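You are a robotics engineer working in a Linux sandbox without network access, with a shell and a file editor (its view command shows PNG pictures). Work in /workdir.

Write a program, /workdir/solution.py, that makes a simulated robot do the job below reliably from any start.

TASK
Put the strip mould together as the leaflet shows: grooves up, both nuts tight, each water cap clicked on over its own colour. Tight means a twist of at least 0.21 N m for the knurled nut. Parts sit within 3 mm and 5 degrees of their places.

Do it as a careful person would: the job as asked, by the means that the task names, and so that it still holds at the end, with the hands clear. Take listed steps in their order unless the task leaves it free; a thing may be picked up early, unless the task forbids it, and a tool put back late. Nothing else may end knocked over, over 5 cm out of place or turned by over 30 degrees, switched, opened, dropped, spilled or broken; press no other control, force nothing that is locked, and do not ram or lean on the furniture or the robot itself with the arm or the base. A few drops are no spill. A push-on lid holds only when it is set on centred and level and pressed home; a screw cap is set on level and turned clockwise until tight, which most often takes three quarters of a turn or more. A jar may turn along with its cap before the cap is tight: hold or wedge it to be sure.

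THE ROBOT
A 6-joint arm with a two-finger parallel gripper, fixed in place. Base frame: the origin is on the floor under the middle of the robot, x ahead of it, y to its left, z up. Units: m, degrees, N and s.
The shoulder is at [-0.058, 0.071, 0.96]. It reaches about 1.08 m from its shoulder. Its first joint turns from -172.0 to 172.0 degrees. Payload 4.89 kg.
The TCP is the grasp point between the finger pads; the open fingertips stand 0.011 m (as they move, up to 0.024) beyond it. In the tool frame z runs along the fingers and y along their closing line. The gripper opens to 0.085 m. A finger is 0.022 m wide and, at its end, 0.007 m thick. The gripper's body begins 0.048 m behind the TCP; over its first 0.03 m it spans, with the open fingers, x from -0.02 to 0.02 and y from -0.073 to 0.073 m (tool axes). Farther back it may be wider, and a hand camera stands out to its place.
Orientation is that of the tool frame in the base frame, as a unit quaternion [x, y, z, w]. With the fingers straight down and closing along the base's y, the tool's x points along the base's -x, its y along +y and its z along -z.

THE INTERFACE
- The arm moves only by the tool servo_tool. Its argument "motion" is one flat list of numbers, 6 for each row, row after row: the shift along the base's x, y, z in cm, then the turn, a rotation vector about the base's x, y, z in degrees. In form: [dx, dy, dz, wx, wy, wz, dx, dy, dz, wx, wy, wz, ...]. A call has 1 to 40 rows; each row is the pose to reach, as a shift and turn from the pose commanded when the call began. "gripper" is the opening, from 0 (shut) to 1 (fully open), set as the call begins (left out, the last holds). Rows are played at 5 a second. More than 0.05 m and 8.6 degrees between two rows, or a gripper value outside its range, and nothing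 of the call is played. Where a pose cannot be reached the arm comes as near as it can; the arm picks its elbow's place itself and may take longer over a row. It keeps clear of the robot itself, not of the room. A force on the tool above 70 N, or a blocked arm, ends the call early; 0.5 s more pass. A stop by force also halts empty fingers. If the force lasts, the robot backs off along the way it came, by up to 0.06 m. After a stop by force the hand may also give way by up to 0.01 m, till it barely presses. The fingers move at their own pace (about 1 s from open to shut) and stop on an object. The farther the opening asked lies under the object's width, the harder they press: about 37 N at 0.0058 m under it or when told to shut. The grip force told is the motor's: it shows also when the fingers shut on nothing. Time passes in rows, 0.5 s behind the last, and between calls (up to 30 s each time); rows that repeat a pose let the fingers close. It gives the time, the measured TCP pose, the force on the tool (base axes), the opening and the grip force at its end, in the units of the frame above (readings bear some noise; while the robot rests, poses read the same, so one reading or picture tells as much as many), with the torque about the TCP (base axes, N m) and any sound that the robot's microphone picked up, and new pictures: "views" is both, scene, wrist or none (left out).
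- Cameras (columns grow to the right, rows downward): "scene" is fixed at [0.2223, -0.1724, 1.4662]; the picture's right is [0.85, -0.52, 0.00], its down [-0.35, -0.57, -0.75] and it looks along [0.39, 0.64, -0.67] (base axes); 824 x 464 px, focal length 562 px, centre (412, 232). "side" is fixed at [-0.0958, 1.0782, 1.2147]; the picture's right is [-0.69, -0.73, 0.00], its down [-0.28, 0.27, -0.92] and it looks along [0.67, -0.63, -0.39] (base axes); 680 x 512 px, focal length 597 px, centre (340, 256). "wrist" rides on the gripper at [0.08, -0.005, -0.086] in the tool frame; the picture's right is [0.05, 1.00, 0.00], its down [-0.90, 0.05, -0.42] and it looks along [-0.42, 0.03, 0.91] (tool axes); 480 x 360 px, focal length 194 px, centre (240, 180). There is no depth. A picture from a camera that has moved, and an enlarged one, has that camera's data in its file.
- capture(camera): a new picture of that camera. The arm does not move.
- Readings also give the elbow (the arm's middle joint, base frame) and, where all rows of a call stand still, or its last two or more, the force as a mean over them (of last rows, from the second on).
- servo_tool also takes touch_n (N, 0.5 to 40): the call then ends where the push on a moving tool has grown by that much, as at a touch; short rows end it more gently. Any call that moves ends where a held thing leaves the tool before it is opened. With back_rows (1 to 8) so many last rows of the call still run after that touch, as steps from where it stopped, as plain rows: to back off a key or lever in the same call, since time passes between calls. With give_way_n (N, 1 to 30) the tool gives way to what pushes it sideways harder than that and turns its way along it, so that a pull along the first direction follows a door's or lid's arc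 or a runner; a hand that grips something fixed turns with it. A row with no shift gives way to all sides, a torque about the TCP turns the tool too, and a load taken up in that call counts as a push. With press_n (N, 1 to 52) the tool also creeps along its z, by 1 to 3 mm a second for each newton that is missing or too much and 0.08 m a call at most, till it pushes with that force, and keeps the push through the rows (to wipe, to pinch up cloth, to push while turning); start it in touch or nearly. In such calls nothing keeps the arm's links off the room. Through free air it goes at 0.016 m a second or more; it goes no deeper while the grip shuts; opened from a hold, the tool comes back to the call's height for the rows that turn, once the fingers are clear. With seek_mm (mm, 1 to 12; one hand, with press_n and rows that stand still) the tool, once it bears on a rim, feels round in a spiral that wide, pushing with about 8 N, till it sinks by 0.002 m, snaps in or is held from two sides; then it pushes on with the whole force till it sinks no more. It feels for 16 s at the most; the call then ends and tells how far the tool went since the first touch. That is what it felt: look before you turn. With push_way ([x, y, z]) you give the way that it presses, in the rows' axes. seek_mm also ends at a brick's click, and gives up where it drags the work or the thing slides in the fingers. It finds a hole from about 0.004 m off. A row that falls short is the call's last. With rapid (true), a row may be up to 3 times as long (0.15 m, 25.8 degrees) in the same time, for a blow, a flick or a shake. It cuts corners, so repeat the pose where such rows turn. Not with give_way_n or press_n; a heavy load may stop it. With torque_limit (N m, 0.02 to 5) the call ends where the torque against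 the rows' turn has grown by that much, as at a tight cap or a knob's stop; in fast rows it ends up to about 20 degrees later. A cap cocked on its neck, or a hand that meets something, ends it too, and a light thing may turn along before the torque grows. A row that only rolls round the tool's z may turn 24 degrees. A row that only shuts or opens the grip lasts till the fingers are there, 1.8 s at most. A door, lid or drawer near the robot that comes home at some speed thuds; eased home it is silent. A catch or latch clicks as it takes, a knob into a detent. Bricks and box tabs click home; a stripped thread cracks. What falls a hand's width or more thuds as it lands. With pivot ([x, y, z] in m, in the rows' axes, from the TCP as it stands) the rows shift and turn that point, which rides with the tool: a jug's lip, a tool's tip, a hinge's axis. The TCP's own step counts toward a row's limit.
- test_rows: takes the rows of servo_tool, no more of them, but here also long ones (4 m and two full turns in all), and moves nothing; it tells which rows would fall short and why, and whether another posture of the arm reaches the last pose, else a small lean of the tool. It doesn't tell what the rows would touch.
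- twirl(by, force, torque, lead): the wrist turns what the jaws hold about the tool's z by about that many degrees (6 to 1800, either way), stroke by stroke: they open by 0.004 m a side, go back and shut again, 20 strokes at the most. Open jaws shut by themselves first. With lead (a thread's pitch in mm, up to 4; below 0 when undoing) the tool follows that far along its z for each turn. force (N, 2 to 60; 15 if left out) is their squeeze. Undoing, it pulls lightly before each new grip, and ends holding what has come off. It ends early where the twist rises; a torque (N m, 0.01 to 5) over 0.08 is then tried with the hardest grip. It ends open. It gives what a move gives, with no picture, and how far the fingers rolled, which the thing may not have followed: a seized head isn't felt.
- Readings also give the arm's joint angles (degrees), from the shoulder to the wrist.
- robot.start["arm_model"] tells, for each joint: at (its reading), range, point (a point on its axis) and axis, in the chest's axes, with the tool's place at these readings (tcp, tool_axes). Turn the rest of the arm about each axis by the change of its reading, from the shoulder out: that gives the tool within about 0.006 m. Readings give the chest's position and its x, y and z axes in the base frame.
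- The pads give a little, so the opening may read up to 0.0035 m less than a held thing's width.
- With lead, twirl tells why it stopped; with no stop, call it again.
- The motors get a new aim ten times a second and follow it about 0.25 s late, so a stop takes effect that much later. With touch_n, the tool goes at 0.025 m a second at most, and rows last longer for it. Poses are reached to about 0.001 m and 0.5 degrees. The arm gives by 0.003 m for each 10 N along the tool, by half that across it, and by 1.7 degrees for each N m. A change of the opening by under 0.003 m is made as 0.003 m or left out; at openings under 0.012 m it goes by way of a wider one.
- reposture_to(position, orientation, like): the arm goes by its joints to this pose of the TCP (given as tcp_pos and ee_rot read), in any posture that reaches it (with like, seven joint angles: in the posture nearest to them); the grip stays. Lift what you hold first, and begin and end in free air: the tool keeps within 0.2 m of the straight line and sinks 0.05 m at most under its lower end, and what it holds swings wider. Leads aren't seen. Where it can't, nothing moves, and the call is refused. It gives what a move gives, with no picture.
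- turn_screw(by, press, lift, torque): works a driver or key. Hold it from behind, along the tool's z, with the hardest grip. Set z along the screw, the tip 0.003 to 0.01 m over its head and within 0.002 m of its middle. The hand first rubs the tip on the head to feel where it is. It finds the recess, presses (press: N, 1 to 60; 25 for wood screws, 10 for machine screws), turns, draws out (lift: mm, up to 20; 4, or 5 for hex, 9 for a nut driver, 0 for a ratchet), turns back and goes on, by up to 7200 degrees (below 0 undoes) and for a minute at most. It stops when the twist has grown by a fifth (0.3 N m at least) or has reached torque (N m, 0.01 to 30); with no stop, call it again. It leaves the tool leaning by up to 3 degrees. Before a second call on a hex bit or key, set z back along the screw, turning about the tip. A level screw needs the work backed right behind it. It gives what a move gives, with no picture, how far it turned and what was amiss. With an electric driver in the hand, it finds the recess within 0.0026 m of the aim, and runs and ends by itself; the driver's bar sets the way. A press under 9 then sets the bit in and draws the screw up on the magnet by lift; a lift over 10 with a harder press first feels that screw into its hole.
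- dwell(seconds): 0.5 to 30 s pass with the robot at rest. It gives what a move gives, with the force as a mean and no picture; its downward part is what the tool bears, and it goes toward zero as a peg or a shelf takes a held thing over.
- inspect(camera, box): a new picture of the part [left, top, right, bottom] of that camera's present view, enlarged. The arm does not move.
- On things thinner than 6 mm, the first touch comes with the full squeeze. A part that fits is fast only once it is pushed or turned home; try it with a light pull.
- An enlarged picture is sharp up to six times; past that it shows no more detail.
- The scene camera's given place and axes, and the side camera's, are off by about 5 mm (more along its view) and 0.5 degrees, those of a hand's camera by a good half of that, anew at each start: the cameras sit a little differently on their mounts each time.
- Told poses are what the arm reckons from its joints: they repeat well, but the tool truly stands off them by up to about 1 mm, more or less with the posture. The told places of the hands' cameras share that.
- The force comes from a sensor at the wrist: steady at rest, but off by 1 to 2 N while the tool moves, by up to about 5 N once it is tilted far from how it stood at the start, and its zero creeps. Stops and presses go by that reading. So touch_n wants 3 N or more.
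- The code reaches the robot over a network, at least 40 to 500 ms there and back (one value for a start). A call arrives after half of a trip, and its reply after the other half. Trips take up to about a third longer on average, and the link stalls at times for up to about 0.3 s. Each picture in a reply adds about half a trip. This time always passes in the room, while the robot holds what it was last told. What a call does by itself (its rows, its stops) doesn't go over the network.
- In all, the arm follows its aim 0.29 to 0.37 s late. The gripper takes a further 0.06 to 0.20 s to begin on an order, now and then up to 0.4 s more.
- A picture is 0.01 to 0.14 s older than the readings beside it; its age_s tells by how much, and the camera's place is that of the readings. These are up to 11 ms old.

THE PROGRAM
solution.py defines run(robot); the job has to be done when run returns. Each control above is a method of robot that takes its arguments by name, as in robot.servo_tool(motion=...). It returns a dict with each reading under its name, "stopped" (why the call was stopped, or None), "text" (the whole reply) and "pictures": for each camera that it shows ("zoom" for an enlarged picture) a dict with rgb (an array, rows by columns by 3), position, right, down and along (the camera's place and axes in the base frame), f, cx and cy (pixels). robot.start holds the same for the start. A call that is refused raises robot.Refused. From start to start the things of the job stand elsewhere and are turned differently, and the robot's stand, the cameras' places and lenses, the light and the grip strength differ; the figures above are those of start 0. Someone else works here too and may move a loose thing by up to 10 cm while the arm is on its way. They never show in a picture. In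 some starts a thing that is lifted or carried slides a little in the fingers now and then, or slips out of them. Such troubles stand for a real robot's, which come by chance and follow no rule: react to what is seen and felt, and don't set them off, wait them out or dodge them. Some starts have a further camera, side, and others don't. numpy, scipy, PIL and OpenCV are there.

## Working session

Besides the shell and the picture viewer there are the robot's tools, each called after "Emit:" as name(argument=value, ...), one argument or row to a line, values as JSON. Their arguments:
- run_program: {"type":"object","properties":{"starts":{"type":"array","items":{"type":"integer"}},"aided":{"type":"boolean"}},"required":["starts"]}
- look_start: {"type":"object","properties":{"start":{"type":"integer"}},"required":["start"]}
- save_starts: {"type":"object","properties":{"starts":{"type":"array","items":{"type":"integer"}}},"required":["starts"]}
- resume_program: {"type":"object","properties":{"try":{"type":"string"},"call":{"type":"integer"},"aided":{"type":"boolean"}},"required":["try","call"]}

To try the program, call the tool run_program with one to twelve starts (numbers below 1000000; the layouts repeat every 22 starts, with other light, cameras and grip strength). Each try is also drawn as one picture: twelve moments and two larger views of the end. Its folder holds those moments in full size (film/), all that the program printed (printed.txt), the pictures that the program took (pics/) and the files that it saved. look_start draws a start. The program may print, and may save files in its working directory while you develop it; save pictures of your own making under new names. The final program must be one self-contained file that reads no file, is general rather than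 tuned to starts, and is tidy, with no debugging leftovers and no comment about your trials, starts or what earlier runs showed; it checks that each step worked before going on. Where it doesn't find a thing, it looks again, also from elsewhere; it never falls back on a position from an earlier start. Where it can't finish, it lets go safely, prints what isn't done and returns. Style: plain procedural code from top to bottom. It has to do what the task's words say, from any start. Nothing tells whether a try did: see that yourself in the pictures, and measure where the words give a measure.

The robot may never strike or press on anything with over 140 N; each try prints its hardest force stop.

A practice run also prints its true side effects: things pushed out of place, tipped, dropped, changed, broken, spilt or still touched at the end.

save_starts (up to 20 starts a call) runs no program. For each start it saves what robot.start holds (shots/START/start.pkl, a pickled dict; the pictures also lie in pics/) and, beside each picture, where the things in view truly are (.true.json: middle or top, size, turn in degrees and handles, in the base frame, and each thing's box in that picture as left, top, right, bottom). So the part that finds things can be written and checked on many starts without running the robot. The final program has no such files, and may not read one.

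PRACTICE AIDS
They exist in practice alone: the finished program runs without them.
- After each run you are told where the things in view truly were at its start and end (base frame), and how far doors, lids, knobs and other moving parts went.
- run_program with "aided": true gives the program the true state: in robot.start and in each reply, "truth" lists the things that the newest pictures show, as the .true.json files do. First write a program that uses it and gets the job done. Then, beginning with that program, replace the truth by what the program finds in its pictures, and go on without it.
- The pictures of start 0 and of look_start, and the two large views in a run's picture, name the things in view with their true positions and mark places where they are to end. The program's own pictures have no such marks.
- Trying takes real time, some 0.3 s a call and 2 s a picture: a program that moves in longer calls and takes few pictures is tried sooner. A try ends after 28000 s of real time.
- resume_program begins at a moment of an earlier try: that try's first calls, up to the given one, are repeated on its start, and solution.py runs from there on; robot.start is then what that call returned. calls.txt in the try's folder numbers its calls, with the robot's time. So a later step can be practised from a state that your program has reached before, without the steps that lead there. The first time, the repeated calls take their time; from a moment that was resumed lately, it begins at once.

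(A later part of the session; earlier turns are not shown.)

```bash
cd /workdir && cat src/80_grip.py src/90_job.py; cat dev/devhooks.py
```

```text
# ---------------------------------------------------------------- gripping

# Height of the fingertips over a part's foot when it is held for putting in.
GRIP_HEIGHT = {"runner block": 13.5, "cavity insert": 15, "end stop": 13.5, "guide pillar": 35,
               "top plate": 1.5, "guide bush": 12.5, "sprue bush": 12.5, "locating ring": 1.5,
               "knurled nut": 4, "red cap": 4, "blue cap": 4}
EITHER_WAY_UP = ("end stop", "guide pillar", "top plate", "locating ring")


def grips(kind, T, lean=0.0, height=None, shift=0.0):
    """Hand poses, each with the width it shuts on, that take the thing lying at T."""
    centre, skin = apply(T, middle(kind)), apply(T, edges(kind, 2)[0])
    height = GRIP_HEIGHT[kind] * S.scale if height is None else height
    height += T[2, 3] - resting(kind, T)[2, 3] + 11 * abs(np.sin(np.radians(lean)))
    level_axis = T[:3, 0 if abs(T[2, 2]) > 0.99 or not is_round(kind) and abs(T[2, 0]) < 0.9 else 2]
    found = []
    for yaw in heading(level_axis) + np.arange(0, 360, 15 if is_round(kind, T) else 90):
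        H = hand_down(apply(pose(*centre[:2], height, yaw), [shift, 0, 0]), yaw, lean)
        width = np.ptp(skin @ H[:3, 1])
        if width < 70:
            found.append((H @ pose(z=-tip_length(width)), width))
    return found


def bite(kind, grip, width):
    """How far the pads reach over the thing when it sits so in the hand."""
    skin = apply(grip, surface(kind))
    touched = skin[(abs(skin[:, 1]) > width / 2 - 1) & (abs(skin[:, 0]) < 11) & (skin[:, 2] < tip_length(width))]
    return norm(np.ptp(touched[:, [0, 2]], axis=0)) if len(touched) else 0.0


def room_for(H, width, tree):
    """How freely the hand, so far open, comes to H and leaves it; below zero if it cannot."""
    way = [H, H @ pose(z=-15), H @ pose(z=-50), raised(H, 20), raised(H, 42)]
    return clearance(way, width, tree) if all(slack(T) > 1 for T in way) else -100.0


def ease(H, width, tree):
    """A mark for a hand pose: room counts most, then an unwound wrist."""
    room = room_for(H, width, tree)
    return min(room, 8) - abs(roll_of(H)) / 100 if room > 0.5 else -np.inf


def picture_of(kind, T, margin):
    box = corners(kind)
    return look(apply(T, box + np.sign(box - middle(kind)) * margin), 1 if extent(kind).max() < 100 else 4)


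def is_there(thing, reach):
    """Look at a thing where it is thought to be; if it is there, take over its exact pose."""
    kind, T, others = thing.kind, thing.pose, scenery(thing)
    views = [picture_of(kind, T, reach)]
    T = search(kind, turned(kind, T, reach / 2, 7), views, reach, 0.75, others)[0]
    T, score = fit(kind, T, views, [3, 3, 0, 0, 0, 0 if is_round(kind, T) else 5], others, 1)
    dev('there', kind, score, change(inv(S.base) @ thing.pose, inv(S.base) @ T).round(2))  #dev
    if score > 0.28:
        thing.pose = T
    return score > 0.28


def sight_load():
    """See how the part sits in the fingers."""
    kind, axes, others = S.held.kind, S.hand[:3, :3], scenery(S.held)
    T = S.hand @ S.grip
    views = [picture_of(kind, T, 5)]
    spin = 0 if is_round(kind, S.grip) else 1
    kept, kept_score = fit(kind, T, views, [0.5, 0.5, 0.02, 0.5, 0.05, spin], others, 0.5, axes)
    pads = S.hand @ pose(z=tip_length(S.width) - 5)
    guesses = [pads @ pose(pitch=tilt) @ inv(pads) @ T
               for tilt in np.linspace(-1, 1, 13) * (24 if extent(kind).max() < 100 else 9)]
    T = search(kind, guesses, views, 9, 0.75, others, axes.T[[0, 2]])[0]
    T, score = fit(kind, T, views, [2, 1, 3, 1, 4, spin], others, 1, axes)
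    dev('load', kind, kept_score, change(S.grip, inv(S.hand) @ kept).round(2), score, change(S.grip, inv(S.hand) @ T).round(2))  #dev
    if max(score, kept_score) < 0.28:
        raise Trouble(f"the {kind} is not seen in the fingers")
    S.grip = inv(S.hand) @ (T if score > kept_score + 0.12 else kept)


def opening(kind, grip):
    """How far the fingers open to pass down either side of the thing."""
    skin = apply(grip, surface(kind))
    return 2 * abs(skin[abs(skin[:, 0]) < 14, 1]).max() + 12


def pick(thing, H, width, askew=None):
    """Take the thing with the hand at H; set askew from there, the fingers turn it as they shut."""
    kind, wanted = thing.kind, inv(H) @ thing.pose
    offset = np.eye(4) if askew is None else askew
    travel(H @ offset @ pose(z=-50), opening(kind, inv(offset) @ wanted))
    if not is_there(thing, 6):
        raise Trouble(f"the {kind} is not where it was")
    H = thing.pose @ inv(wanted) @ offset
    if not slide(H, step=5, touch_n=6):
        raise Trouble("the fingers met something")
    play([H], width=0)
    if not -4 < S.width - width < (2.5 if askew is None else 8):
        let_go(12)
        raise Trouble(f"the fingers did not shut on the {kind}")
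    grip = inv(S.hand @ inv(offset)) @ thing.pose
    grip[1, 3] -= apply(grip, middle(kind))[1]
    if askew is None:
        thing.pose = S.hand @ grip
        is_there(thing, 2)
        grip = inv(S.hand) @ thing.pose
    S.held, S.grip = thing, grip
    dev('grip', S.width - width, change(wanted, S.grip).round(2))  #dev
    if not slide(raised(S.aim, 18 if kind == "guide pillar" else 8), step=4):
        raise Trouble(f"the {kind} did not come along")


def let_go(by=8):
    play([S.aim], width=S.width + by)
    if S.held:
        S.held.pose = S.hand @ S.grip
    S.held = None


def back_off(by=45):
    slide(within_reach(S.aim @ pose(z=-by), 0), step=12, rest=1)


def free_spot(thing, rest, grip, width):
    """The nearest pose on the bench where the held thing can be left, and gripped again with ease."""
    kind, tree = thing.kind, obstacles(thing)
    spots = apply(raised(S.bench, -7), cells()[::8, ::8].reshape(-1, 3))
    spots = spots[(Delaunay(S.ground).find_simplex(spots[:, :2]) >= 0)
                  & (tree.query(spots + [0, 0, 7])[0] > 32)]
    skin = edges(kind, 6)[0]
    for spot in sorted(spots, key=lambda spot: norm(spot - thing.pose[:3, 3])):
        if slack(tool_pose(spot + [0, 0, 100], np.array([0, 0, -1]), 0)) < 12:
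            continue
        rated = []
        for yaw in range(0, 360, 20):
            T = pose(*spot, yaw) @ rest
            points = apply(T, skin)
            inside = Delaunay(S.ground).find_simplex((points[:, :2] + spot[:2]) / 2).min() >= 0
            if inside and tree.query(points)[0].min() > 10 and room_for(T @ inv(grip), width + 10, tree) > 5:
                rated.append((abs(roll_of(T @ inv(grip)) - roll_of(thing.pose @ inv(grip))), T))
        for _, T in sorted(rated, key=lambda entry: entry[0]):
            if any(room_for(H, w + 12, tree) > 6 for H, w in grips(kind, T)):
                return T
    raise Trouble("there is no free spot on the bench")


def set_down(T):
    """Stand the held part on the bench at T."""
    thing = S.held
    travel(raised(T, 27) @ inv(S.grip))
    sight_load()
    slide(raised(T, 24) @ inv(S.grip))
    slide(raised(T, -1.5) @ inv(S.grip), step=3, touch_n=5)
    if (S.hand @ S.grip)[2, 3] > T[2, 3] + 5:
        raise Trouble(f"the {thing.kind} met something")
    let_go(10)
    thing.pose = T
    back_off()


def awkward_grips(kind, T):
    """Leaning, shifted and askew grips on the thing lying at T, the plainest first."""
    long = extent(kind).max() > 100
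    shifts = (0, -15, -30) if long else (0, 4, 8, -4)
    skews = (0, 8, -8, 16, -16, 24, -24) if long else (0,) if is_round(kind, T) else range(-45, 46, 15)
    for lean, skew, shift in sorted(product(range(-48, 49, 8), skews, shifts),
                                    key=lambda way: (way[0] / 30) ** 2 + abs(way[1]) / 8 + abs(way[2]) / 20):
        height = 1.5 + 0.3 * abs(skew) * long
        for H, width in grips(kind, T, lean, height, shift * np.sign(lean)):
            if long:
                about = pose(z=apply(inv(H) @ T, middle(kind))[2], pitch=90)
            else:
                about = inv(H) @ pose(*apply(T, middle(kind)))
            if skew == 0:
                yield lean, H, width, None
            elif width < 20:
                yield lean, H, width, about @ pose(yaw=skew) @ inv(about)


def bring_round(thing):
    """Set a part that lies too far out, hemmed in or on the wrong face down anew."""
    kind, T, tree = thing.kind, thing.pose, obstacles(thing)
    upright = T[2, 2] > 0.99
    for room in (4, 0.5):
        for lean, H, width, askew in awkward_grips(kind, T):
            grip, start = inv(H) @ T, H if askew is None else H @ askew
            tipped = T if upright else H @ pose(pitch=90 * np.sign(lean)) @ grip
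            if not upright and (abs(lean) < 40 or tipped[2, 2] < T[2, 2] + 0.5):
                continue
            if slack(start) < 0 or abs(roll_of(start)) > 165 or bite(kind, grip, width) < 5:
                continue
            rest, balls = resting(kind, tipped), hand_balls(width)
            if (room_for(start, opening(kind, inv(start) @ T), tree) > room
                    and (apply(rest @ inv(grip), balls[:, :3])[:, 2] - balls[:, 3]).min() > 1):
                spot = free_spot(thing, rest, grip, width)
                dev('bring', kind, lean, change(H, start)[3:].round(), grip[0, 3].round(), room, roll_of(H), (inv(S.base) @ T)[:2, 3].round(), (inv(S.base) @ spot)[:2, 3].round())  #dev
                pick(thing, H, width, askew)
                return set_down(spot)
    raise Trouble(f"the {kind} cannot be gripped")


# ---------------------------------------------------------------- putting in

# How far a part goes down from where it first meets its guide, and how far short of its
# seat it may stop and yet be caught by the guide.
TRAVEL = {"runner block": (12, 9), "cavity insert": (12, 9.5), "end stop": (12, 9), "guide pillar": (12, 6),
          "top plate": (35, 12), "guide bush": (34, 7.5), "sprue bush": (11, 7.5), "locating ring": (11, 6.5),
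          "knurled nut": (15, 12), "red cap": (12, 7), "blue cap": (12, 7)}


def direct_plan(kind, seat):
    """The loose part and the grip with which it goes straight to its seat, if there is one."""
    for lean in (0,) if kind == "knurled nut" else (0, 6, -6, 12, -12):
        plans = []
        for thing in things(kind):
            if thing.fitted or thing.pose[2, 2] < 0.99:
                continue
            tree = obstacles(thing)
            early = 9 if kind == "cavity insert" else 2
            starts = [(ease(H, w + 12, tree), H, w) for H, w in grips(kind, thing.pose, lean)]
            ends = [(ease(raised(H, early), w + 8, tree), H, w) for H, w in grips(kind, seat, lean)]
            for (first, H, width), (second, goal, other_width) in product(starts, ends):
                if first + second > -np.inf and abs(width - other_width) < 2:
                    plans.append((first + second - width / 15, thing, H, width, goal @ inv(H) @ thing.pose))
        if plans:
            dev('plan', lean, max(plan[0] for plan in plans))  #dev
            return max(plans, key=lambda plan: plan[0])[1:]


def sight_base(point):
    """See exactly where the mould is, round a point of it."""
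    view = look(point + np.array(list(product((-70, 70), (-70, 70), (0,)))), 4)
    S.held.pose = S.hand @ S.grip
    others = scenery(S.things[0])
    T = search("base", [S.base], [view], 3, 0.75, others)[0]
    T, score = fit("base", T, [view], [2, 2, 0.02, 0, 0, 0.3], others, 1)
    dev('base', score, change(np.eye(4), inv(S.base) @ T).round(2))  #dev
    if score < 0.28:
        raise Trouble("the mould is not where it was")
    move_base(raised(T, S.table - T[2, 3]))


def lower_in(place):
    """Lower the held part into its place on the mould; returns how far short it stopped."""
    kind = S.held.kind
    depth, caught = np.array(TRAVEL[kind]) * S.scale
    for nudge in ((0, 0), (0, 0), (1.2, 0), (-1.2, 0), (0, 1.2), (0, -1.2), (2.4, 0), (-2.4, 0)):
        sight_load()
        sight_base((S.base @ place)[:3, 3])
        goal = S.base @ place @ inv(S.grip) @ pose(*nudge)
        end = -2.0
        if kind == "cavity insert":  # a finger comes down over the runner block
            end = S.table + 30.5 * S.scale - apply(goal, [0, 0, tip_length(S.width)])[2] + 11 * abs(goal[2, 0])
        slide(raised(goal, depth + 3))
        slide(raised(goal, end), step=2, touch_n=10)
        short = S.hand[2, 3] - goal[2, 3]
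        dev('LOWERED', kind, nudge, change(inv(S.base) @ goal, inv(S.base) @ S.hand).round(2))  #dev
        if short < caught:
            return short
        slide(raised(goal, depth + 5), step=6, rest=1)
    raise Trouble(f"the {kind} does not go in")


def press(thing, force):
    """Press a part down with the fingertips; returns how high it then stands over its seat."""
    width = {"guide bush": 16, "locating ring": 27}.get(thing.kind, 0) * S.scale
    top = apply(thing.pose, [0, 0, corners(thing.kind)[:, 2].max() + 0.4])
    tree = obstacles(thing)
    yaws = heading(thing.pose[:, 0]) + np.arange(0, 360, 15 if is_round(thing.kind) else 180)
    H = max((hand_down(top + [0, 0, 0.1 * abs(lean)], yaw, lean) @ pose(z=-tip_length(width))
             for yaw in yaws for lean in (0, 6, -6, 12, -12)),
            key=lambda H: ease(raised(H, 8), width, tree) - norm(change(S.aim, H)[3:]) / 100 - 50 * abs(H[2, 0]))
    back_off(35)
    play(swing(S.aim, raised(H, 22)) + [raised(H, 22)] * 3, width)
    slide(raised(H, -1 - force / 3), step=2, touch_n=force)
    height = S.hand[2, 3] - H[2, 3]
    dev('PRESSED', thing.kind, force, height, S.clicked)  #dev
    slide(raised(H, 12), step=6)
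    return height


def tighten():
    """Run the nut down its stud until it takes the twist."""
    for _ in range(7):
        note(S.robot.twirl(by=1800, force=20, torque=0.35, lead=1.5))
        S.aim, S.steady = S.hand.copy(), 0
        dev_move([S.aim], {})  #dev
        if S.reply["stopped"]:
            break
    S.held = None
    return "torque asked for" in S.reply["text"]


def is_seated(thing):
    """Whether the picture shows the part in its seat."""
    views = [picture_of(thing.kind, thing.pose, 6)]
    freedom = [0.5, 0.5, 0.1, 0, 0, 0 if is_round(thing.kind) else 1]
    T, score = fit(thing.kind, thing.pose, views, freedom, scenery(thing), 1)
    dev('seated', thing.kind, score, change(inv(S.base) @ thing.pose, inv(S.base) @ T).round(2))  #dev
    return score > 0.25


def put_in(kind, place):
    """Fetch a part of this kind and fit it in its place on the mould."""
    plan = direct_plan(kind, S.base @ place)
    for _ in range(3):
        loose = [thing for thing in things(kind) if not thing.fitted]
        if plan is None and loose:
            bring_round(min(loose, key=lambda thing: norm(thing.pose[:3, 3] - S.shoulder)))
            plan = direct_plan(kind, S.base @ place)
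    if plan is None:
        raise Trouble(f"no {kind} is at hand")
    thing, H, width, seat = plan
    place = inv(S.base) @ seat
    pick(thing, H, width)
    travel(raised(seat, TRAVEL[kind][0] * S.scale + 8) @ inv(S.grip))
    S.clicked = False
    short = lower_in(place)
    done = True
    if kind == "knurled nut":
        done = tighten()
    else:
        let_go()
    thing.pose = S.base @ place
    if kind.endswith("cap"):
        for force in (25, 38, 52):
            if not S.clicked:
                press(thing, force)
        done = S.clicked
    elif kind != "knurled nut" and short > 1.5:
        done = any(press(thing, force) < 1.2 for force in (15, 30, 45))
    back_off()
    if not (is_seated(thing) and done):
        raise Trouble(f"the {kind} is not home")
    thing.fitted = True


def steps(views):
    """The leaflet's steps: each part with its place on the mould."""
    places = [("runner block", 0, 0, 8), ("cavity insert", 0, 19, 8), ("cavity insert", 0, -19, 8),
              ("end stop", -109, 0, 8), ("end stop", 109, 0, 8),
              ("guide pillar", -130, 0, 8), ("guide pillar", 130, 0, 8), ("top plate", 0, 0, 30),
              ("guide bush", -130, 0, 31), ("guide bush", 130, 0, 31), ("sprue bush", 0, 0, 31),
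              ("locating ring", 0, 0, 42), ("knurled nut", -62, 0, 42), ("knurled nut", 62, 0, 42)]
    for x, y in NIPPLES:
        collar = apply(S.base, [apply(pose(x, y, 18, yaw), [7, 0, 0]) * S.scale for yaw in range(0, 360, 30)])
        red, _, blue = np.median([sample(view.rgb, project(view, collar))
                                  for view in nearest_views(views, collar[0], 3)], axis=(0, 1))
        places.append(("red cap" if red > blue else "blue cap", x, y, 18.5))
    return [(kind, pose(*np.array(at) * S.scale, yaw=90 * (kind == "end stop"))) for kind, *at in places]


def get_clear():
    """After a mishap: leave what is still held on the bench and lift the hand."""
    play([S.aim] * 5)
    if S.held and S.width > 5:
        slide(within_reach(raised(S.aim, 10), 0))
        set_down(free_spot(S.held, resting(S.held.kind, pose()), S.grip, S.width))
    else:
        S.held = None
        back_off(30)


def run(robot):
    begin(robot)
    find_base()
    calibrate()
    views = survey()
    take_stock(views)
    dev_save('stock.pkl')  #dev
    to_do = steps(views)
    to_do = dev_steps(to_do)  #dev
    mishaps = 0
    while to_do and mishaps < 3:
        try:
            devlog('=====', to_do[0][0], to_do[0][1][:2, 3].round())  #dev
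            if mishaps:
                get_clear()
                take_stock(survey())
            put_in(*to_do[0])
            to_do, mishaps = to_do[1:], 0
        except Trouble as trouble:
            devlog('TROUBLE', trouble)  #dev
            mishaps += 1
    if to_do:
        print("Not done:", ", ".join(kind for kind, _ in to_do))
    else:
        travel(within_reach(S.base @ hand_down([0, -100, 200], 90)))
import pickle, time, traceback, sys
np.set_printoptions(suppress=True, precision=2, linewidth=200)
DEV = SimpleNamespace(n=0, t0=time.time(), moves=True, save=True, log=None)
def devlog(*a):
    if DEV.log is None: DEV.log = open('dev.log', 'a')
    print(*a, file=DEV.log, flush=True)
def dev(*a):
    devlog('  ', *[round(float(x), 3) if isinstance(x, (float, np.floating)) else x for x in a])
STD = ('clock', 'tcp_pos', 'ee_rot', 'wrist_force', 'torque', 'width', 'grip_force', 'joint angles', 'elbow', 'chest position', 'chest axes', 'mean force', "joints allow a turn about the tool's z of")
def dev_move(batch, options):
    r = S.reply
    extra = [l[:220] for l in r['text'].split('\n') if l.split(':')[0] not in STD]
    B = inv(S.base) if hasattr(S, 'base') else np.eye(4)
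    devlog('      mv t=%.0f n=%d' % (r['clock'], len(batch)), {k: (round(v, 3) if isinstance(v, float) else v) for k, v in options.items()}, 'p', (B @ S.hand)[:3, 3].round(1), 'err', change(B @ batch[-1], B @ S.hand).round(2), 'F', (B[:3, :3] @ S.force).round(1), 'T', (B[:3, :3] @ r['torque']).round(2), 'w %.1f g %.0f' % (S.width, r['grip_force']), *extra)
def dev_view(view):
    DEV.n += 1
    view.n = DEV.n
    if DEV.save:
        d = dict(vars(view)); d['rgb'] = cv2.imencode('.jpg', view.rgb, [cv2.IMWRITE_JPEG_QUALITY, 97, cv2.IMWRITE_JPEG_SAMPLING_FACTOR, cv2.IMWRITE_JPEG_SAMPLING_FACTOR_444])[1]
        d['state'] = dev_state()
        with open('views.pkl', 'ab') as f: pickle.dump(d, f)
    devlog('      view', DEV.n, view.rgb.shape[:2], 'f', round(view.f), 'real %.0f' % (time.time() - DEV.t0))
def dev_state():
    return {k: v for k, v in vars(S).items() if k not in ('robot', 'lens', 'reply', 'views', 'clutter', 'bare', 'tree', 'ground', 'skins')}

def dev_save(name):
    with open(name, 'wb') as f: pickle.dump(({k: v for k, v in vars(S).items() if k not in ('robot', 'reply')}, SHAPES), f)
def dev_load(robot, name):
    d, sh = pickle.load(open(name, 'rb'))
    S.__dict__.update(d); SHAPES.update(sh); S.robot = robot; note(robot.start)
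def dev_steps(to_do):
    return [s for s in to_do if not (DEV.skip_nuts and s[0] == 'knurled nut')]
DEV.skip_nuts = False
```

View /workdir/start0/pics/000_scene.png

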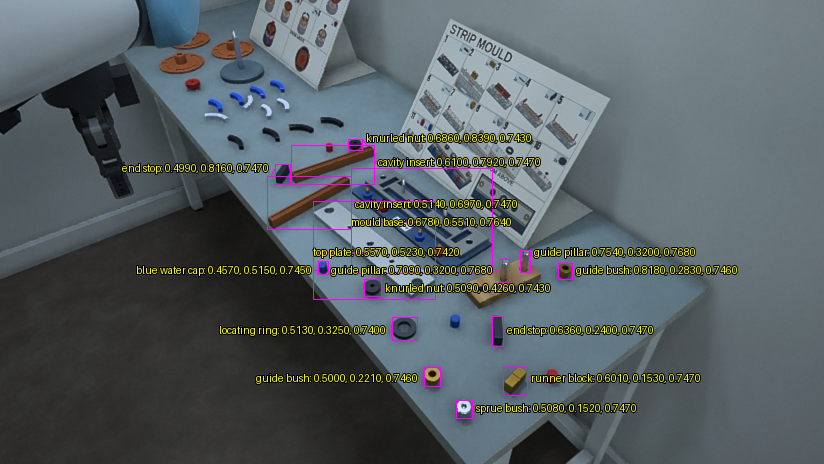

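```bash
cd /workdir && cat dev/off.py dev/t7.py dev/t4.py dev/mkstock.py tools/lg.sh tools/mv.sh; ls runs cache dev shots
```

```text
"""offline harness: exec(open('dev/off.py').read())"""
import os; os.environ["OMP_NUM_THREADS"] = os.environ["OPENBLAS_NUM_THREADS"] = "1"
import glob, sys, pickle, json
sys.path.insert(0, '/workdir/tools')
from views import load_views
import util
for _f in sorted(glob.glob('/workdir/src/[1-9]*.py')):
    exec(compile(open(_f).read(), _f, 'exec'))
exec(open('/workdir/dev/devhooks.py').read())
def devlog(*a): print(*a)
def restore(run, upto=None):
    k = int(run.split('start')[-1])
    vs = load_views(run)
    v = vs[-1] if upto is None else [v for v in vs if v.n == upto][0]
    S.__dict__.clear(); S.__dict__.update(v.state)
    if glob.glob(run + '/stock.pkl'): SHAPES['leaflet'] = pickle.load(open(run + '/stock.pkl', 'rb'))[1]['leaflet']
    return k, {v.n: v for v in vs}
def true_things(k):
    out = []
    for t in util.truth(k % 22):
        out.append((t['name'], np.array(t['centre']) * 1000, t))
    return out
def overlay(view, things, scale=1.0, crop=None):
    im = view.rgb[..., ::-1].copy()
    im = cv2.resize(im, None, fx=scale, fy=scale, interpolation=cv2.INTER_CUBIC)
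    for kind, T in things:
        p, w = visible_edges(kind, T, view, [], 1.5)
        for u in (project(view, apply(T, p)) + 0.5) * scale - 0.5:
            cv2.circle(im, tuple((u * 16).round().astype(int)), 6, (0, 255, 0), -1, cv2.LINE_AA, 4)
    return im
def crop_overlay(view, kind, T, size=600, extra=(), margin=12, draw=True):
    px = project(view, apply(T, corners(kind)))
    c = (px.min(0) + px.max(0)) / 2; h = np.ptp(px, axis=0).max() / 2 + margin
    s = size / (2 * h)
    M = np.array([[s, 0, -(c[0] - h) * s], [0, s, -(c[1] - h) * s]])
    im = cv2.warpAffine(view.rgb[..., ::-1].copy(), M, (size, size), flags=cv2.INTER_CUBIC)
    if draw:
      for kk, TT in [(kind, T), *extra]:
        p, w = visible_edges(kk, TT, view, [o for o in [(kind, T), *extra] if o[1] is not TT], max(0.7, 7 / (s * pixels_per_mm(view, T[:3, 3]))))
        for u in project(view, apply(TT, p)) * s + M[:, 2]:
            if abs(u).max() < 2000: cv2.circle(im, tuple((u * 16).round().astype(int)), 8, (0, 255, 0), -1, cv2.LINE_AA, 4)
    cv2.putText(im, str(getattr(view, 'n', '')), (3, 14), 0, 0.5, (0, 255, 255))
    return im
def sheet(ims, cols, out='/tmp/a.png'):
    ims = list(ims)
    while len(ims) % cols: ims.append(0 * ims[0])
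    cv2.imwrite(out, np.vstack([np.hstack(ims[i:i + cols]) for i in range(0, len(ims), cols)]))
def surveys_of(vs):
    ns = [n for n in sorted(vs) if vs[n].rgb.shape[:2] == (1080, 1440)]
    return [[vs[n] for n in ns[i:i + 7]] for i in range(0, len(ns) - 6, 7)]
def use_state(view):
    S.__dict__.clear(); S.__dict__.update(pickle.loads(pickle.dumps(view.state))); S.skins = {}; S.ground = []
def events(run_):
    out = []; n = 0
    for l in open(run_ + '/dev.log'):
        w = l.split()
        if w and w[0] == 'view': n = int(w[1])
        if w and w[0] in ('there', 'load', 'seated'): out.append((w[0], ' '.join(w[1:3]), n))
        if w and w[0] == 'base' and n > 5: out.append(('base', 'base', n))
    return out
def subject(view, kind):
    use_state(view)
    th = S.held or min(things(kind), key=lambda t: norm(t.pose[:3, 3] - apply(S.hand, [0, 0, 50])))
    return th, (S.hand @ S.grip if S.held else th.pose)
exec(open('/workdir/dev/off.py').read())
ims=[]
for run_ in sys.argv[1:]:
    k, vs = restore(run_)
    for views in surveys_of(vs):
        use_state(views[-1]); S.things=[t for t in S.things if t.fitted]
        m=bench_maps(views)['light']
        find_leaflet(m)
        L=things('leaflet')[0]
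        print(run_, apply(inv(S.base)@L.pose, corners('leaflet'))[[1,5]].round().ravel(), round(S.scale,3))
        if len(ims)<6: ims.append(overlay(views[0],[('leaflet',L.pose)],0.45)); ims.append(cv2.resize(cv2.cvtColor((m[::-1]*255).astype(np.uint8),cv2.COLOR_GRAY2BGR)[30:270,150:470],ims[0].shape[1::-1]))
sheet(ims,2)
"""planner test with a kinematic stand-in"""
exec(open('/workdir/dev/off.py').read())
VERB = '-v' in sys.argv
def dev(*a):
    if VERB or a[0] in ('bring',) or (a[0]=='plan' and a[1]): print('   ', *[round(float(x),2) if isinstance(x,(float,np.floating)) else x for x in a])
def play(poses, width=None, **options):
    for T in poses:
        if slack(T) < -2.5: print('      OUT OF REACH', round(slack(T),1), round(roll_of(T)), [f.name for f in traceback.extract_stack()[-4:-1]]); break
    prev = S.aim
    for T in poses:
        v = change(prev, T); prev = T
        assert norm(v[:3]) <= 50 and norm(v[3:]) <= 8.6, v
    DEV.rows += len(poses) + 4
    S.aim = poses[-1].copy(); S.hand = S.aim.copy()
    if width is not None: S.width = width if width > 0 else DEV.w
    S.clicked = True
    return True
_pick = pick
def pick(thing, H, width, skew=None):
    DEV.w = width - 1
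    _pick(thing, H, width, skew)
    DEV.w = 0
def is_there(thing, reach): return True
def sight_load(): pass
def sight_base(p): pass
def is_seated(t): return True
def tighten():
    S.aim = tool_pose(S.aim[:3,3] - [0,0,9], S.aim[:3,2], 100); S.hand = S.aim.copy(); S.held = None; S.width += 8
    return True
for k in [int(a) for a in sys.argv[1:] if a.isdigit()]:
    d, sh = pickle.load(open('/workdir/cache/stock%d.pkl' % k, 'rb'))
    S.__dict__.clear(); S.__dict__.update(d); SHAPES.update(sh)
    DEV.rows = 0; DEV.w = 0
    print('LAYOUT', k)
    for kind, place in S.to_do:
        t0 = time.time()
        try:
            put_in(kind, place)
        except Trouble as t:
            print('  TROUBLE', kind, place[:2,3].round(), t, [f.name for f in traceback.extract_tb(t.__traceback__)[1:]])
            S.held = None; S.aim = within_reach(S.base @ hand_down([0,-100,200],90)); S.hand = S.aim.copy()
        if time.time() - t0 > 4 or VERB: print('  ', kind, 'time %.1f' % (time.time() - t0))
    print('  rows', DEV.rows)
exec(open('/workdir/dev/off.py').read())
def dev(*a):
    if str(a[0]).startswith(('STOCK','follow')): print(*a)
for run_ in sys.argv[1:]:
    k, vs = restore(run_)
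    views = [vs[n] for n in sorted(vs)[-7:]]
    S.things, S.skins, S.held = [], {}, None
    S.clicked, S.steady, S.surveys, S.ground = False, 1, 1, []
    S.table, S.bench = S.base[2, 3], S.base @ pose(-40)
    add_thing('base', S.base)
    t0 = time.time()
    take_stock(views)
    S.to_do = steps(views)
    print(run_, time.time() - t0, [s[0] for s in S.to_do[-4:]])
    dev_save('/workdir/cache/stock%d.pkl' % k)
#!/bin/sh
# lg.sh run : the log without moves, views and survey details
grep -v -E '^      (mv|view)|^   (top plate|cavity insert|rack|red cap|blue cap|guide bush|runner block|locating ring|knurled nut|sprue bush|end stop|guide pillar|calib|spot|adjust|travel|pillars) ' /workdir/runs/$1/dev.log | sed 's/  */ /g; s/np.float64//g' | cut -c1-${2:-170}
#!/bin/sh
# mv.sh run from-pattern [nth] [lines]: the full log from the nth match on
awk -v pat="$2" -v n="${3:-1}" '$0 ~ pat {c++} c>=n' /workdir/runs/$1/dev.log | grep -v -E '^   (top plate|cavity insert|rack|red cap|blue cap|guide bush|runner block|locating ring|knurled nut|sprue bush|end stop|guide pillar) ' | head -${4:-30} | sed 's/  */ /g; s/np.float64//g; s/the force on the tool changed by as much as was asked; the commanded pose now lies on the row.s line, as far along as the tool got/TOUCH/; s/ real [0-9]*//' | cut -c1-280
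cache:
stock0.pkl
stock1.pkl
stock12.pkl
stock15.pkl
stock17.pkl
stock2.pkl
stock3.pkl
stock6.pkl
stock8.pkl

dev:
cal0.pkl
devhooks.py
e1.py
e2.py
e3.py
e4.py
e5.py
e6.py
e7.py
explib.py
geo.py
m1.py
m2.py
mkstock.py
nonuts.py
off.py
plot.py
t1.py
t10.py
t2.py
t3.py
t4.py
t5.py
t6.py
t7.py
t8.py
t9.py

runs:
002_start0
004_start0
005_start0
006_start0
008_start0
008_start1
008_start2
009_start12
009_start15
009_start17
009_start3
009_start6
009_start8
010_start10
011_start0
011_start12
011_start2
011_start6
012_start0
012_start1
012_start2
012_start3
012_start4
012_start5
012_start6
012_start7
013_start2

shots:
0
1
10
1000
11
12
13
14
15
16
17
18
19
2
20
21
22
23
3
4
44
45
5
6
7
8
9
```

```bash
cd /workdir && grep -h -o "heard.*" runs/*/dev.log | sort | uniq -c | sort -rn | head -20; grep -h -B3 "PRESSED" runs/012_start[14]/dev.log | cut -c1-260 | tail -40
```

```text
     18 heard: snap
      mv t=178 n=4 {} p [-4.1 18.9 87.5] err [ 0.4  -0.28 -0.1  -0.01  0.03  0.  ] F [ 0.6 -0.7 -0.1] T [ 0.11  0.09 -0.01] w 23.5 g 0
      mv t=180 n=4 {'gripper': 0.0} p [-0.1 17.5 73.9] err [-0.11 -0.11  0.11 -0.36  0.02 -0.19] F [ 0.6 -0.6  0.4] T [0.06 0.13 0.03] w 0.0 g 29
      mv t=183 n=15 {'touch_n': 15} p [-0.  17.1 57.9] err [-0.02 -0.46 12.11 -0.36  0.02 -0.19] F [ 0.4 -0.8  1.4] T [0.11 0.01 0.01] w 0.0 g 29 stopped in row 14: the force on the tool changed by as much as was asked; the commanded pose now lies on the row's
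   PRESSED cavity insert 15 6.11 False
--
      mv t=186 n=4 {} p [-0.1 17.2 98.6] err [-0.09 -0.38 -0.15 -0.35  0.01 -0.18] F [ 0.  -1.  -0.1] T [0.16 0.   0.01] w 0.0 g 29
      mv t=187 n=4 {'gripper': 0.0} p [-0.2 17.5 73.3] err [-0.25 -0.11 -0.49  0.15  0.07 -0.19] F [ 0.4 -0.6  0.1] T [0.14 0.06 0.01] w 0.0 g 29
      mv t=191 n=17 {'touch_n': 30} p [-0.2 17.6 57.8] err [-0.18 -0.04 17.01  0.02  0.36 -0.19] F [ 1.  -1.7  3.6] T [0.1  0.02 0.02] w 0.0 g 31 stopped in row 17: the force on the tool changed by as much as was asked; the commanded pose now lies on the row's
   PRESSED cavity insert 30 6.01 False
--
      mv t=123 n=4 {} p [-0.6 19.3 89.6] err [ 0.01 -0.02 -0.66 -0.1  -0.11 -0.05] F [ 0.2  0.2 -0.7] T [-0.04  0.03 -0.01] w 23.9 g 0
      mv t=125 n=4 {'gripper': 0.0} p [ 0.4 19.8 76.3] err [ 0.42  0.43 -0.2  -0.08  0.08 -0.15] F [ 0.1  0.1 -0.2] T [-0.01 -0.02  0.01] w 0.0 g 28
      mv t=128 n=14 {'touch_n': 15} p [-0.3 19.6 54.4] err [-0.27  0.18  5.9   0.08  0.08 -0.15] F [ 1.5 -3.4 10.5] T [-0.03 -0.07  0.01] w 0.0 g 26
   PRESSED cavity insert 15 -0.096 False
--
      mv t=157 n=4 {} p [ 12.2 -19.3  91. ] err [-0.06  0.24 -0.23  0.01 -0.09 -0.05] F [-0.5 -0.1 -0.8] T [ 0.   -0.06 -0.01] w 23.9 g 0
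      mv t=158 n=5 {'gripper': 0.0} p [  0.7 -19.7  76.7] err [ 0.73 -0.34  0.2  -0.16 -0.01 -0.04] F [ 0.6  0.  -0.6] T [-0.01  0.07  0.  ] w 0.0 g 28
      mv t=162 n=15 {'touch_n': 15} p [  0.5 -19.4  54.3] err [ 0.5  -0.05  5.8  -0.   -0.   -0.04] F [ 1.9 -3.5 11.1] T [-0.05 -0.03  0.01] w 0.0 g 26
   PRESSED cavity insert 15 -0.196 False
--
      mv t=786 n=4 {} p [-112.7  -57.1   80.3] err [-0.06  0.05 -0.09  0.06  0.04 -0.06] F [ 0.4  1.  -1.6] T [-0.15  0.05 -0.01] w 24.4 g 0
      mv t=788 n=5 {'gripper': 0.0} p [-112.5  -57.3   83.4] err [-0.24 -0.27 -0.14  0.03 -0.11  0.02] F [ 0.7  0.9 -1.7] T [-0.15  0.11 -0.01] w 0.0 g 26
      mv t=792 n=16 {'touch_n': 25} p [-112.8  -56.6   61.9] err [-0.59  0.4   9.7   0.22  0.07  0.02] F [ 1.2 -3.2 16.7] T [-0.27 -0.02  0.01] w 0.0 g 26
   PRESSED blue cap 25 0.364 False
--
      mv t=796 n=4 {} p [-112.7  -57.   108.2] err [-0.38 -0.03 -0.35  0.03 -0.1   0.02] F [ 0.2  1.4 -1.8] T [-0.21  0.02 -0.01] w 0.0 g 26
      mv t=797 n=4 {'gripper': 0.0} p [-112.7  -56.9   83.3] err [-0.46  0.11 -0.24  0.03 -0.11  0.02] F [ 0.1  1.3 -1.2] T [-0.17  0.03  0.  ] w 0.0 g 26
      mv t=801 n=18 {'touch_n': 38} p [-112.7  -57.    60.9] err [-0.46  0.01 13.03  0.4   0.24  0.02] F [ 0.8 -2.6 22.3] T [-0.27 -0.06  0.  ] w 0.0 g 26 heard: snap
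   PRESSED blue cap 38 -0.636 True
--
      mv t=830 n=4 {} p [-56.3 -58.1  79.3] err [-0.21 -0.44 -0.52 -0.09 -0.09 -0.09] F [ 0.5  0.7 -1.5] T [-0.1   0.06  0.  ] w 24.4 g 0
      mv t=832 n=4 {'gripper': 0.0} p [-56.4 -57.   83.4] err [-0.23  0.01 -0.14 -0.02  0.11 -0.21] F [ 0.6  1.  -1.6] T [-0.13  0.07  0.  ] w 0.0 g 26
      mv t=836 n=16 {'touch_n': 25} p [-56.3 -57.3  61.8] err [-0.21 -0.29  9.6   0.07  0.25 -0.21] F [ 3.3 -3.7 18.3] T [-0.26  0.    0.02] w 0.0 g 26
   PRESSED red cap 25 0.264 False
--
      mv t=840 n=4 {} p [-56.1 -57.5 108.3] err [ 0.01 -0.45 -0.22 -0.02  0.11 -0.2 ] F [ 0.3  0.5 -1.8] T [-0.07  0.02 -0.01] w 0.0 g 26
      mv t=841 n=4 {'gripper': 0.0} p [-56.4 -57.2  83.8] err [-0.32 -0.19  0.26 -0.02  0.11 -0.21] F [ 0.5  0.9 -1.7] T [-0.09  0.03  0.  ] w 0.0 g 26
      mv t=846 n=18 {'touch_n': 38} p [-56.3 -57.1  61.8] err [-0.23 -0.09 13.93  0.19  0.26 -0.21] F [ 3.5 -5.8 24.7] T [-0.28 -0.06  0.01] w 0.0 g 26
   PRESSED red cap 38 0.264 False
```

```bash
cd /workdir && tools/mv.sh 012_start3 '===== knurled' 1 45; cat dev/e7.py; cat runs/013_start2/dev.log | cut -c1-330 | head -60
```

```text
===== knurled nut [-62. 0.]
 plan 0 13.724
 travel rise 0 stops 2
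 mv t=390 n=15 {'gripper': 0.484} p [ 330.8 -198.9 77.5] err [ 0.13 -0.06 -0. -0.33 0.15 0.15] F [-0.2 -0. 0.8] T [ 0. -0.05 0. ] w 41.6 g 0
 view 79 (360, 480) f 930
 there knurled nut 0.453 [-0.34 0.27 0. 0. 0. 0. ]
 mv t=393 n=11 {'touch_n': 6} p [ 330.4 -198.5 27.3] err [ 0.15 0.05 -0.2 -0.22 0.14 0.15] F [-0.6 0.6 0.7] T [-0.11 -0.09 -0.02] w 41.6 g 0
 mv t=395 n=1 {'gripper': 0.0} p [ 330.4 -198.5 27.3] err [ 0.15 0.05 -0.2 -0.22 0.14 0.15] F [-0.6 0.3 0.7] T [-0.07 -0.09 -0.02] w 29.6 g 32
 view 80 (360, 480) f 930
 there knurled nut 0.496 [-0.3 0.09 0. 0. 0. 0. ]
 grip 0.326 [-0.04 0.3 -0.2 0.08 -0.24 0.15]
 mv t=397 n=2 {} p [ 330.2 -198.5 35.4] err [-0.06 0.04 -0.09 -0.21 0.13 0.14] F [-0.7 -0. -1. ] T [-0. -0.1 -0.04] w 29.6 g 31
 travel rise 10 stops 2
 mv t=401 n=18 {} p [-61.9 0.5 92. ] err [-0.42 0.23 -0.06 -0.11 0.07 0.01] F [-0.6 0.3 0. ] T [-0.05 -0.08 -0.01] w 29.6 g 32
 view 81 (360, 480) f 744
 load knurled nut 0.525 [ 0.32 -0.58 0.01 0.09 0.03 -0. ] 0.615 [ 0.48 -0.56 0.19 -0. 1.72 -0. ]
 view 82 (720, 960) f 558
 base 0.583 [-0.04 -0.03 0.01 0. 0. -0.02]
 mv t=403 n=1 {} p [-61.4 0.1 86.8] err [ 0.65 -0.14 -0.27 -0.09 -0.03 -0.08] F [-0.5 -0.1 -0.5] T [ 0.01 -0.07 0.01] w 29.6 g 32
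 mv t=405 n=10 {'touch_n': 10} p [-62.1 0.7 77.4] err [ 0.02 0.43 10.27 -0.09 -0.03 0.03] F [-1. -0.3 0.5] T [ 0.01 -0.11 0.01] w 29.6 g 32 stopped in row 7: TOUCH
 LOWERED knurled nut (0, 0) [ 0.02 0.43 8.27 -0.09 -0.03 0.03]
 mv t=471 n=1 {} p [-61.9 0.1 73.9] err [0. 0. 0. 0. 0. 0.] F [-0.6 -0.3 0.1] T [ 0.09 -0.08 0. ] w 44.9 g 0 fingers rolled: 1060.0 strokes: 7
 mv t=535 n=1 {} p [-61.8 -0.3 71.3] err [0. 0. 0. 0. 0. 0.] F [-0.5 -0. -0.1] T [ 0. -0.07 -0.02] w 44.9 g 0 fingers rolled: 900.0 strokes: 6
 mv t=608 n=1 {} p [-61.7 -0.1 67.7] err [0. 0. 0. 0. 0. 0.] F [-0.7 0. -0.1] T [-0.01 -0.11 -0.02] w 45.2 g 0 fingers rolled: 637.0 strokes: 8 stopped: the twist at the wrist rose to the torque asked for
 mv t=609 n=5 {} p [-62.2 -0.9 112.9] err [-0.35 -0.11 0.21 0. 0. 0. ] F [-0.3 -0.1 -0.7] T [-0.01 -0.05 -0.01] w 45.2 g 0
 view 83 (360, 480) f 744
 seated knurled nut 0.567 [-0.04 0.24 0.04 0. 0. 0. ]
===== knurled nut [62. 0.]
 plan 0 13.746
 travel rise 0 stops 2
 mv t=614 n=18 {'gripper': 0.486} p [ 395.1 -167. 77.7] err [ 0.64 -0.49 0.2 0.08 -0.14 0.13] F [-1. -0.3 -0.1] T [ 0.02 -0.12 -0.01] w 41.2 g 0
 view 84 (360, 480) f 744
 there knurled nut 0.49 [-0.24 0.2 0. 0. 0. 0. ]
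 mv t=617 n=11 {'touch_n': 6} p [ 394.1 -166.6 27.2] err [-0.14 -0.25 -0.3 0.08 -0.14 0.13] F [-0.3 -0.1 0.4] T [ 0. -0.03 0. ] w 41.2 g 0
 mv t=618 n=1 {'gripper': 0.0} p [ 394.1 -166.6 27.2] err [-0.14 -0.25 -0.3 0.08 -0.14 0.13] F [-0.5 0. 0.6] T [-0.03 -0.02 0. ] w 29.6 g 32
 view 85 (360, 480) f 744
 there knurled nut 0.481 [-0.02 0.18 0. 0. 0. 0. ]
 grip 0.332 [-0.37 0.11 -0.3 -0.08 0.14 0.13]
 mv t=619 n=2 {} p [ 393.7 -166.7 35.4] err [-0.49 -0.29 -0. 0.06 -0.09 0.08] F [-0.8 0.1 -1.1] T [-0.01 -0.1 -0.03] w 29.6 g 31
 travel rise 10 stops 2
 mv t=624 n=17 {} p [61.9 -0.1 92.2] err [-0. 0.3 0.24 -0.29 0.13 -0.07] F [-0.4 0.2 -0.2] T [-0.02 -0.07 -0.01] w 29.6 g 32
 view 86 (360, 480) f 744
 load knurled nut 0.57 [ 0.12 -0.2 0.01 0.31 0.04 0. ] 0.643 [ 0.53 -0.17 -0.17 0.07 1.66 -0. ]
 view 87 (720, 960) f 558
 base 0.615 [ 0.03 -0.36 0.03 0. 0. 0.04]
def run(robot):
    S.robot = robot; S.clicked = False; note(robot.start); S.aim = S.hand.copy(); S.steady = 0
    def tq(): return round(S.reply['torque'][2], 3)
    play([S.aim] * 3); print('free', tq(), S.hand[:3, 3])
    play([S.aim] * 7, width=0); print('shut', tq(), S.width, S.reply['grip_force'])
    A = S.aim.copy(); H0 = S.hand.copy()
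    out = []
    for i in range(1, 9):
        play([A @ pose(yaw=-1.5 * i)] * 2); out.append((round(float(change(H0, S.hand)[5]), 1), tq()))
    print('undo', out); out = []
    for i in range(-7, 22):
        play([A @ pose(yaw=1.5 * i)] * 2); out.append((round(float(change(H0, S.hand)[5]), 1), tq()))
        if 'heard' in S.reply['text']: print(S.reply['text'][-100:])
    print('do', out)
      mv t=677 n=3 {} p [759.6 363.2 811.3] err [ 0.  -0.1  0.   0.   0.   0. ] F [ 0.4 -0.9  0.1] T [0.11 0.08 0.01] w 45.3 g 0
      mv t=679 n=7 {'gripper': 0.0} p [759.6 363.3 811.3] err [ 0.    0.1   0.   -0.12  0.01  0.23] F [ 0.5 -0.9  0.4] T [0.   0.1  0.09] w 30.0 g 23
      mv t=680 n=2 {} p [759.6 363.3 811.3] err [ 0.    0.05  0.   -0.03  0.01 -0.35] F [-0.6 -0.8  0.6] T [ 0.08  0.03 -0.01] w 30.0 g 23
      mv t=681 n=2 {} p [759.6 363.3 811.3] err [ 0.    0.05  0.   -0.01  0.   -0.24] F [ 0.3 -0.2 -0.1] T [ 0.02  0.05 -0.12] w 29.7 g 23
      mv t=682 n=2 {} p [759.6 363.3 811.3] err [ 0.    0.05  0.    0.13 -0.   -0.36] F [-0.1 -0.4 -0.1] T [ 0.16  0.01 -0.18] w 29.7 g 23
      mv t=684 n=2 {} p [759.6 363.3 811.3] err [ 0.    0.05  0.    0.15 -0.   -0.48] F [ 0.4 -0.5  0.2] T [ 0.16  0.08 -0.26] w 29.7 g 23
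      mv t=685 n=2 {} p [759.6 363.3 811.3] err [ 0.    0.05  0.    0.06  0.01 -0.37] F [ 0.2 -0.3  0. ] T [-0.02  0.02 -0.18] w 29.7 g 23
      mv t=686 n=2 {} p [759.6 363.3 811.3] err [ 0.    0.05  0.    0.08  0.   -0.15] F [-0.2 -0.6  0.3] T [ 0.13  0.05 -0.24] w 29.7 g 22
      mv t=687 n=2 {} p [759.6 363.3 811.3] err [ 0.    0.05  0.    0.22  0.01 -0.39] F [-0.2 -0.6  0.8] T [ 0.08  0.05 -0.24] w 29.7 g 23
      mv t=688 n=2 {} p [759.6 363.3 811.3] err [ 0.    0.05  0.    0.01 -0.34 -0.17] F [-0.1 -0.4 -0.1] T [ 0.2   0.06 -0.19] w 29.7 g 22
      mv t=689 n=2 {} p [759.6 363.3 811.3] err [ 0.    0.05  0.   -0.03 -0.33  0.53] F [ 0.4 -0.4  0.3] T [0.06 0.06 0.1 ] w 29.7 g 22
      mv t=690 n=2 {} p [759.6 363.4 811.3] err [ 0.    0.15  0.   -0.06 -0.33  0.88] F [ 0.7 -0.5  0.2] T [0.05 0.08 0.17] w 29.7 g 23
      mv t=691 n=2 {} p [759.6 363.4 811.3] err [ 0.    0.15  0.   -0.08 -0.22  0.54] F [ 0.7 -0.8  0.2] T [0.15 0.06 0.22] w 29.7 g 22
      mv t=692 n=2 {} p [759.7 363.3 811.3] err [0.1  0.05 0.   0.02 0.01 0.67] F [ 0.7 -0.4  0.3] T [0.   0.15 0.23] w 29.7 g 22
      mv t=693 n=2 {} p [759.7 363.3 811.3] err [0.1  0.05 0.   0.   0.01 0.56] F [ 0.2 -0.6  0.7] T [0.   0.13 0.21] w 29.7 g 23
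      mv t=694 n=2 {} p [759.7 363.3 811.3] err [ 0.1   0.05  0.   -0.13  0.01  0.57] F [-0.2 -0.6  0.6] T [-0.02  0.05  0.23] w 30.0 g 23
      mv t=695 n=2 {} p [759.7 363.3 811.3] err [ 0.1   0.05  0.   -0.16  0.02  0.46] F [ 0.4 -1.3  0.4] T [0.18 0.06 0.29] w 30.0 g 23
      mv t=696 n=2 {} p [759.7 363.3 811.3] err [ 0.1   0.05  0.   -0.18  0.02  0.45] F [ 0.4 -0.8  0.3] T [0.05 0.08 0.33] w 30.0 g 23
      mv t=697 n=2 {} p [759.7 363.3 811.3] err [ 0.1   0.05  0.   -0.2   0.02  0.46] F [ 0.2 -1.1  0.8] T [0.09 0.11 0.25] w 30.0 g 23
      mv t=698 n=2 {} p [759.7 363.3 811.3] err [ 0.1   0.05  0.   -0.22  0.02  0.22] F [ 0.7 -1.  -0.3] T [0.08 0.05 0.27] w 30.3 g 22
      mv t=700 n=2 {} p [759.6 363.3 811.2] err [ 0.    0.05 -0.1  -0.11  0.12  0.33] F [ 0.8 -0.9  0.3] T [0.15 0.05 0.24] w 30.3 g 23
      mv t=701 n=2 {} p [759.6 363.3 811.2] err [ 0.    0.05 -0.1  -0.25  0.14  0.57] F [ 0.8 -0.7  0.2] T [0.08 0.06 0.25] w 30.3 g 23
      mv t=702 n=2 {} p [759.6 363.3 811.2] err [ 0.    0.05 -0.1  -0.27  0.15  0.31] F [ 0.4 -0.9  0.4] T [0.14 0.06 0.21] w 30.3 g 23
      mv t=703 n=2 {} p [759.6 363.2 811.2] err [ 0.   -0.05 -0.1  -0.12 -0.23  0.06] F [ 0.3 -1.8  0.3] T [0.19 0.02 0.21] w 30.3 g 23
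      mv t=704 n=2 {} p [759.6 363.1 811.2] err [ 0.   -0.15 -0.1  -0.13 -0.12  0.28] F [ 0.5 -0.9  0.3] T [0.04 0.03 0.19] w 30.3 g 23
      mv t=705 n=2 {} p [759.7 363.1 811.2] err [ 0.1  -0.15 -0.1   0.15  0.17  0.03] F [ 0.2 -0.6  0. ] T [ 0.13 -0.05  0.18] w 30.3 g 23
      mv t=706 n=2 {} p [759.7 363.1 811.1] err [ 0.1  -0.15 -0.2   0.02  0.2   0.  ] F [-0.1 -0.7  0.5] T [ 0.1  -0.03  0.16] w 30.3 g 23
      mv t=707 n=2 {} p [759.7 363.1 811.1] err [ 0.1  -0.15 -0.2  -0.03  0.09  0.08] F [-0.2 -1.   0.6] T [0.07 0.03 0.12] w 30.3 g 23
      mv t=708 n=2 {} p [759.7 363.1 811.1] err [ 0.1  -0.15 -0.2  -0.05  0.09 -0.06] F [ 0.4 -1.2  0.2] T [0.17 0.06 0.14] w 30.3 g 23
      mv t=709 n=2 {} p [759.6 363.1 811.1] err [ 0.   -0.15 -0.2  -0.18  0.12  0.02] F [-0.1 -0.8  0.4] T [0.13 0.01 0.1 ] w 30.3 g 23
      mv t=710 n=2 {} p [759.6 363.2 811.1] err [ 0.   -0.05 -0.2  -0.21  0.12  0.07] F [ 0.  -0.5  0.8] T [-0.01  0.06  0.04] w 30.3 g 23
      mv t=711 n=2 {} p [759.7 363.  811.2] err [ 0.1  -0.25 -0.1   0.2   0.35 -0.09] F [ 0.5 -1.2  0.6] T [0.1  0.11 0.01] w 30.0 g 22
      mv t=712 n=2 {} p [759.6 362.9 811.2] err [ 0.   -0.35 -0.1   0.19 -0.01 -0.15] F [-0.3 -1.5  0.8] T [ 0.06  0.09 -0.06] w 30.0 g 22
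      mv t=714 n=2 {} p [759.6 362.9 811.2] err [ 0.   -0.35 -0.1   0.14 -0.12 -0.32] F [ 0.1 -1.2  1.2] T [ 0.04  0.1  -0.01] w 30.0 g 23
      mv t=715 n=2 {} p [759.8 362.8 811.2] err [ 0.2  -0.45 -0.1  -0.   -0.08 -0.05] F [ 0.8 -1.   0.6] T [0.16 0.05 0.1 ] w 29.7 g 23
      mv t=716 n=2 {} p [759.8 362.8 811.2] err [ 0.2  -0.45 -0.1  -0.1   0.06  0.25] F [ 1.  -1.2  0. ] T [0.08 0.09 0.17] w 29.7 g 22
      mv t=717 n=2 {} p [759.6 363.1 811.2] err [ 0.   -0.15 -0.1  -0.27 -0.    0.3 ] F [ 0.4 -1.9  0.7] T [0.17 0.05 0.22] w 29.7 g 23
      mv t=718 n=2 {} p [759.6 363.1 811.2] err [ 0.   -0.15 -0.1  -0.25  0.11  0.42] F [ 0.4 -1.2  0.3] T [ 0.16 -0.03  0.3 ] w 30.0 g 23
      mv t=719 n=2 {} p [759.5 362.9 811.1] err [-0.1  -0.35 -0.2   0.24  0.15  0.23] F [-0.3 -1.   0.6] T [0.05 0.05 0.22] w 30.0 g 23
```

```bash
cd /workdir && for r in runs/009* runs/010* runs/011* runs/012*; do echo $r $(grep "'gripper': 0.0}" $r/dev.log | grep -v "w 0.0" | sed 's/.* g \([0-9]*\).*/\1/' | sort -n | awk '{a[NR]=$1} END {print a[int(NR/2)+1]}') $(grep -o "fingers rolled.*" $r/dev.log | sed 's/fingers rolled: //; s/stopped: the twist at the wrist rose to the torque asked for/OK/; s/strokes: /s/' | tr '\n' '|'); done; grep -i "twirl" runs/012_start2/calls.txt | cut -c1-250
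```

```text
runs/009_start12
runs/009_start15
runs/009_start17
runs/009_start3
runs/009_start6
runs/009_start8
runs/010_start10 39 1040.0|900.0|665.0|
runs/011_start0 37
runs/011_start12 33
runs/011_start2 23
runs/011_start6 29
runs/012_start0 37 1050.0 s7|900.0 s6|672.0 s6 OK|1050.0 s7|900.0 s6|662.0 s6 OK|
runs/012_start1 40
runs/012_start2 23 1050.0 s7|900.0 s6|756.0 s7 OK|1050.0 s7|900.0 s6|720.0 s6|51.0 s2 OK|
runs/012_start3 32 1060.0 s7|900.0 s6|637.0 s8 OK|1050.0 s7|900.0 s6|381.0 s5 OK|
runs/012_start4 36 1050.0 s7|900.0 s6|229.0 s4 OK|1050.0 s7|900.0 s6|230.0 s4 OK|
runs/012_start5 23
runs/012_start6 29 1050.0 s7|900.0 s6|361.0 s5 OK|1060.0 s7|900.0 s6|382.0 s8 OK|
runs/012_start7 25
460 541.4 s twirl
461 604.1 s twirl
462 675.5 s twirl
479 759.5 s twirl
480 822.5 s twirl
481 883.7 s twirl
482 908.0 s twirl
```

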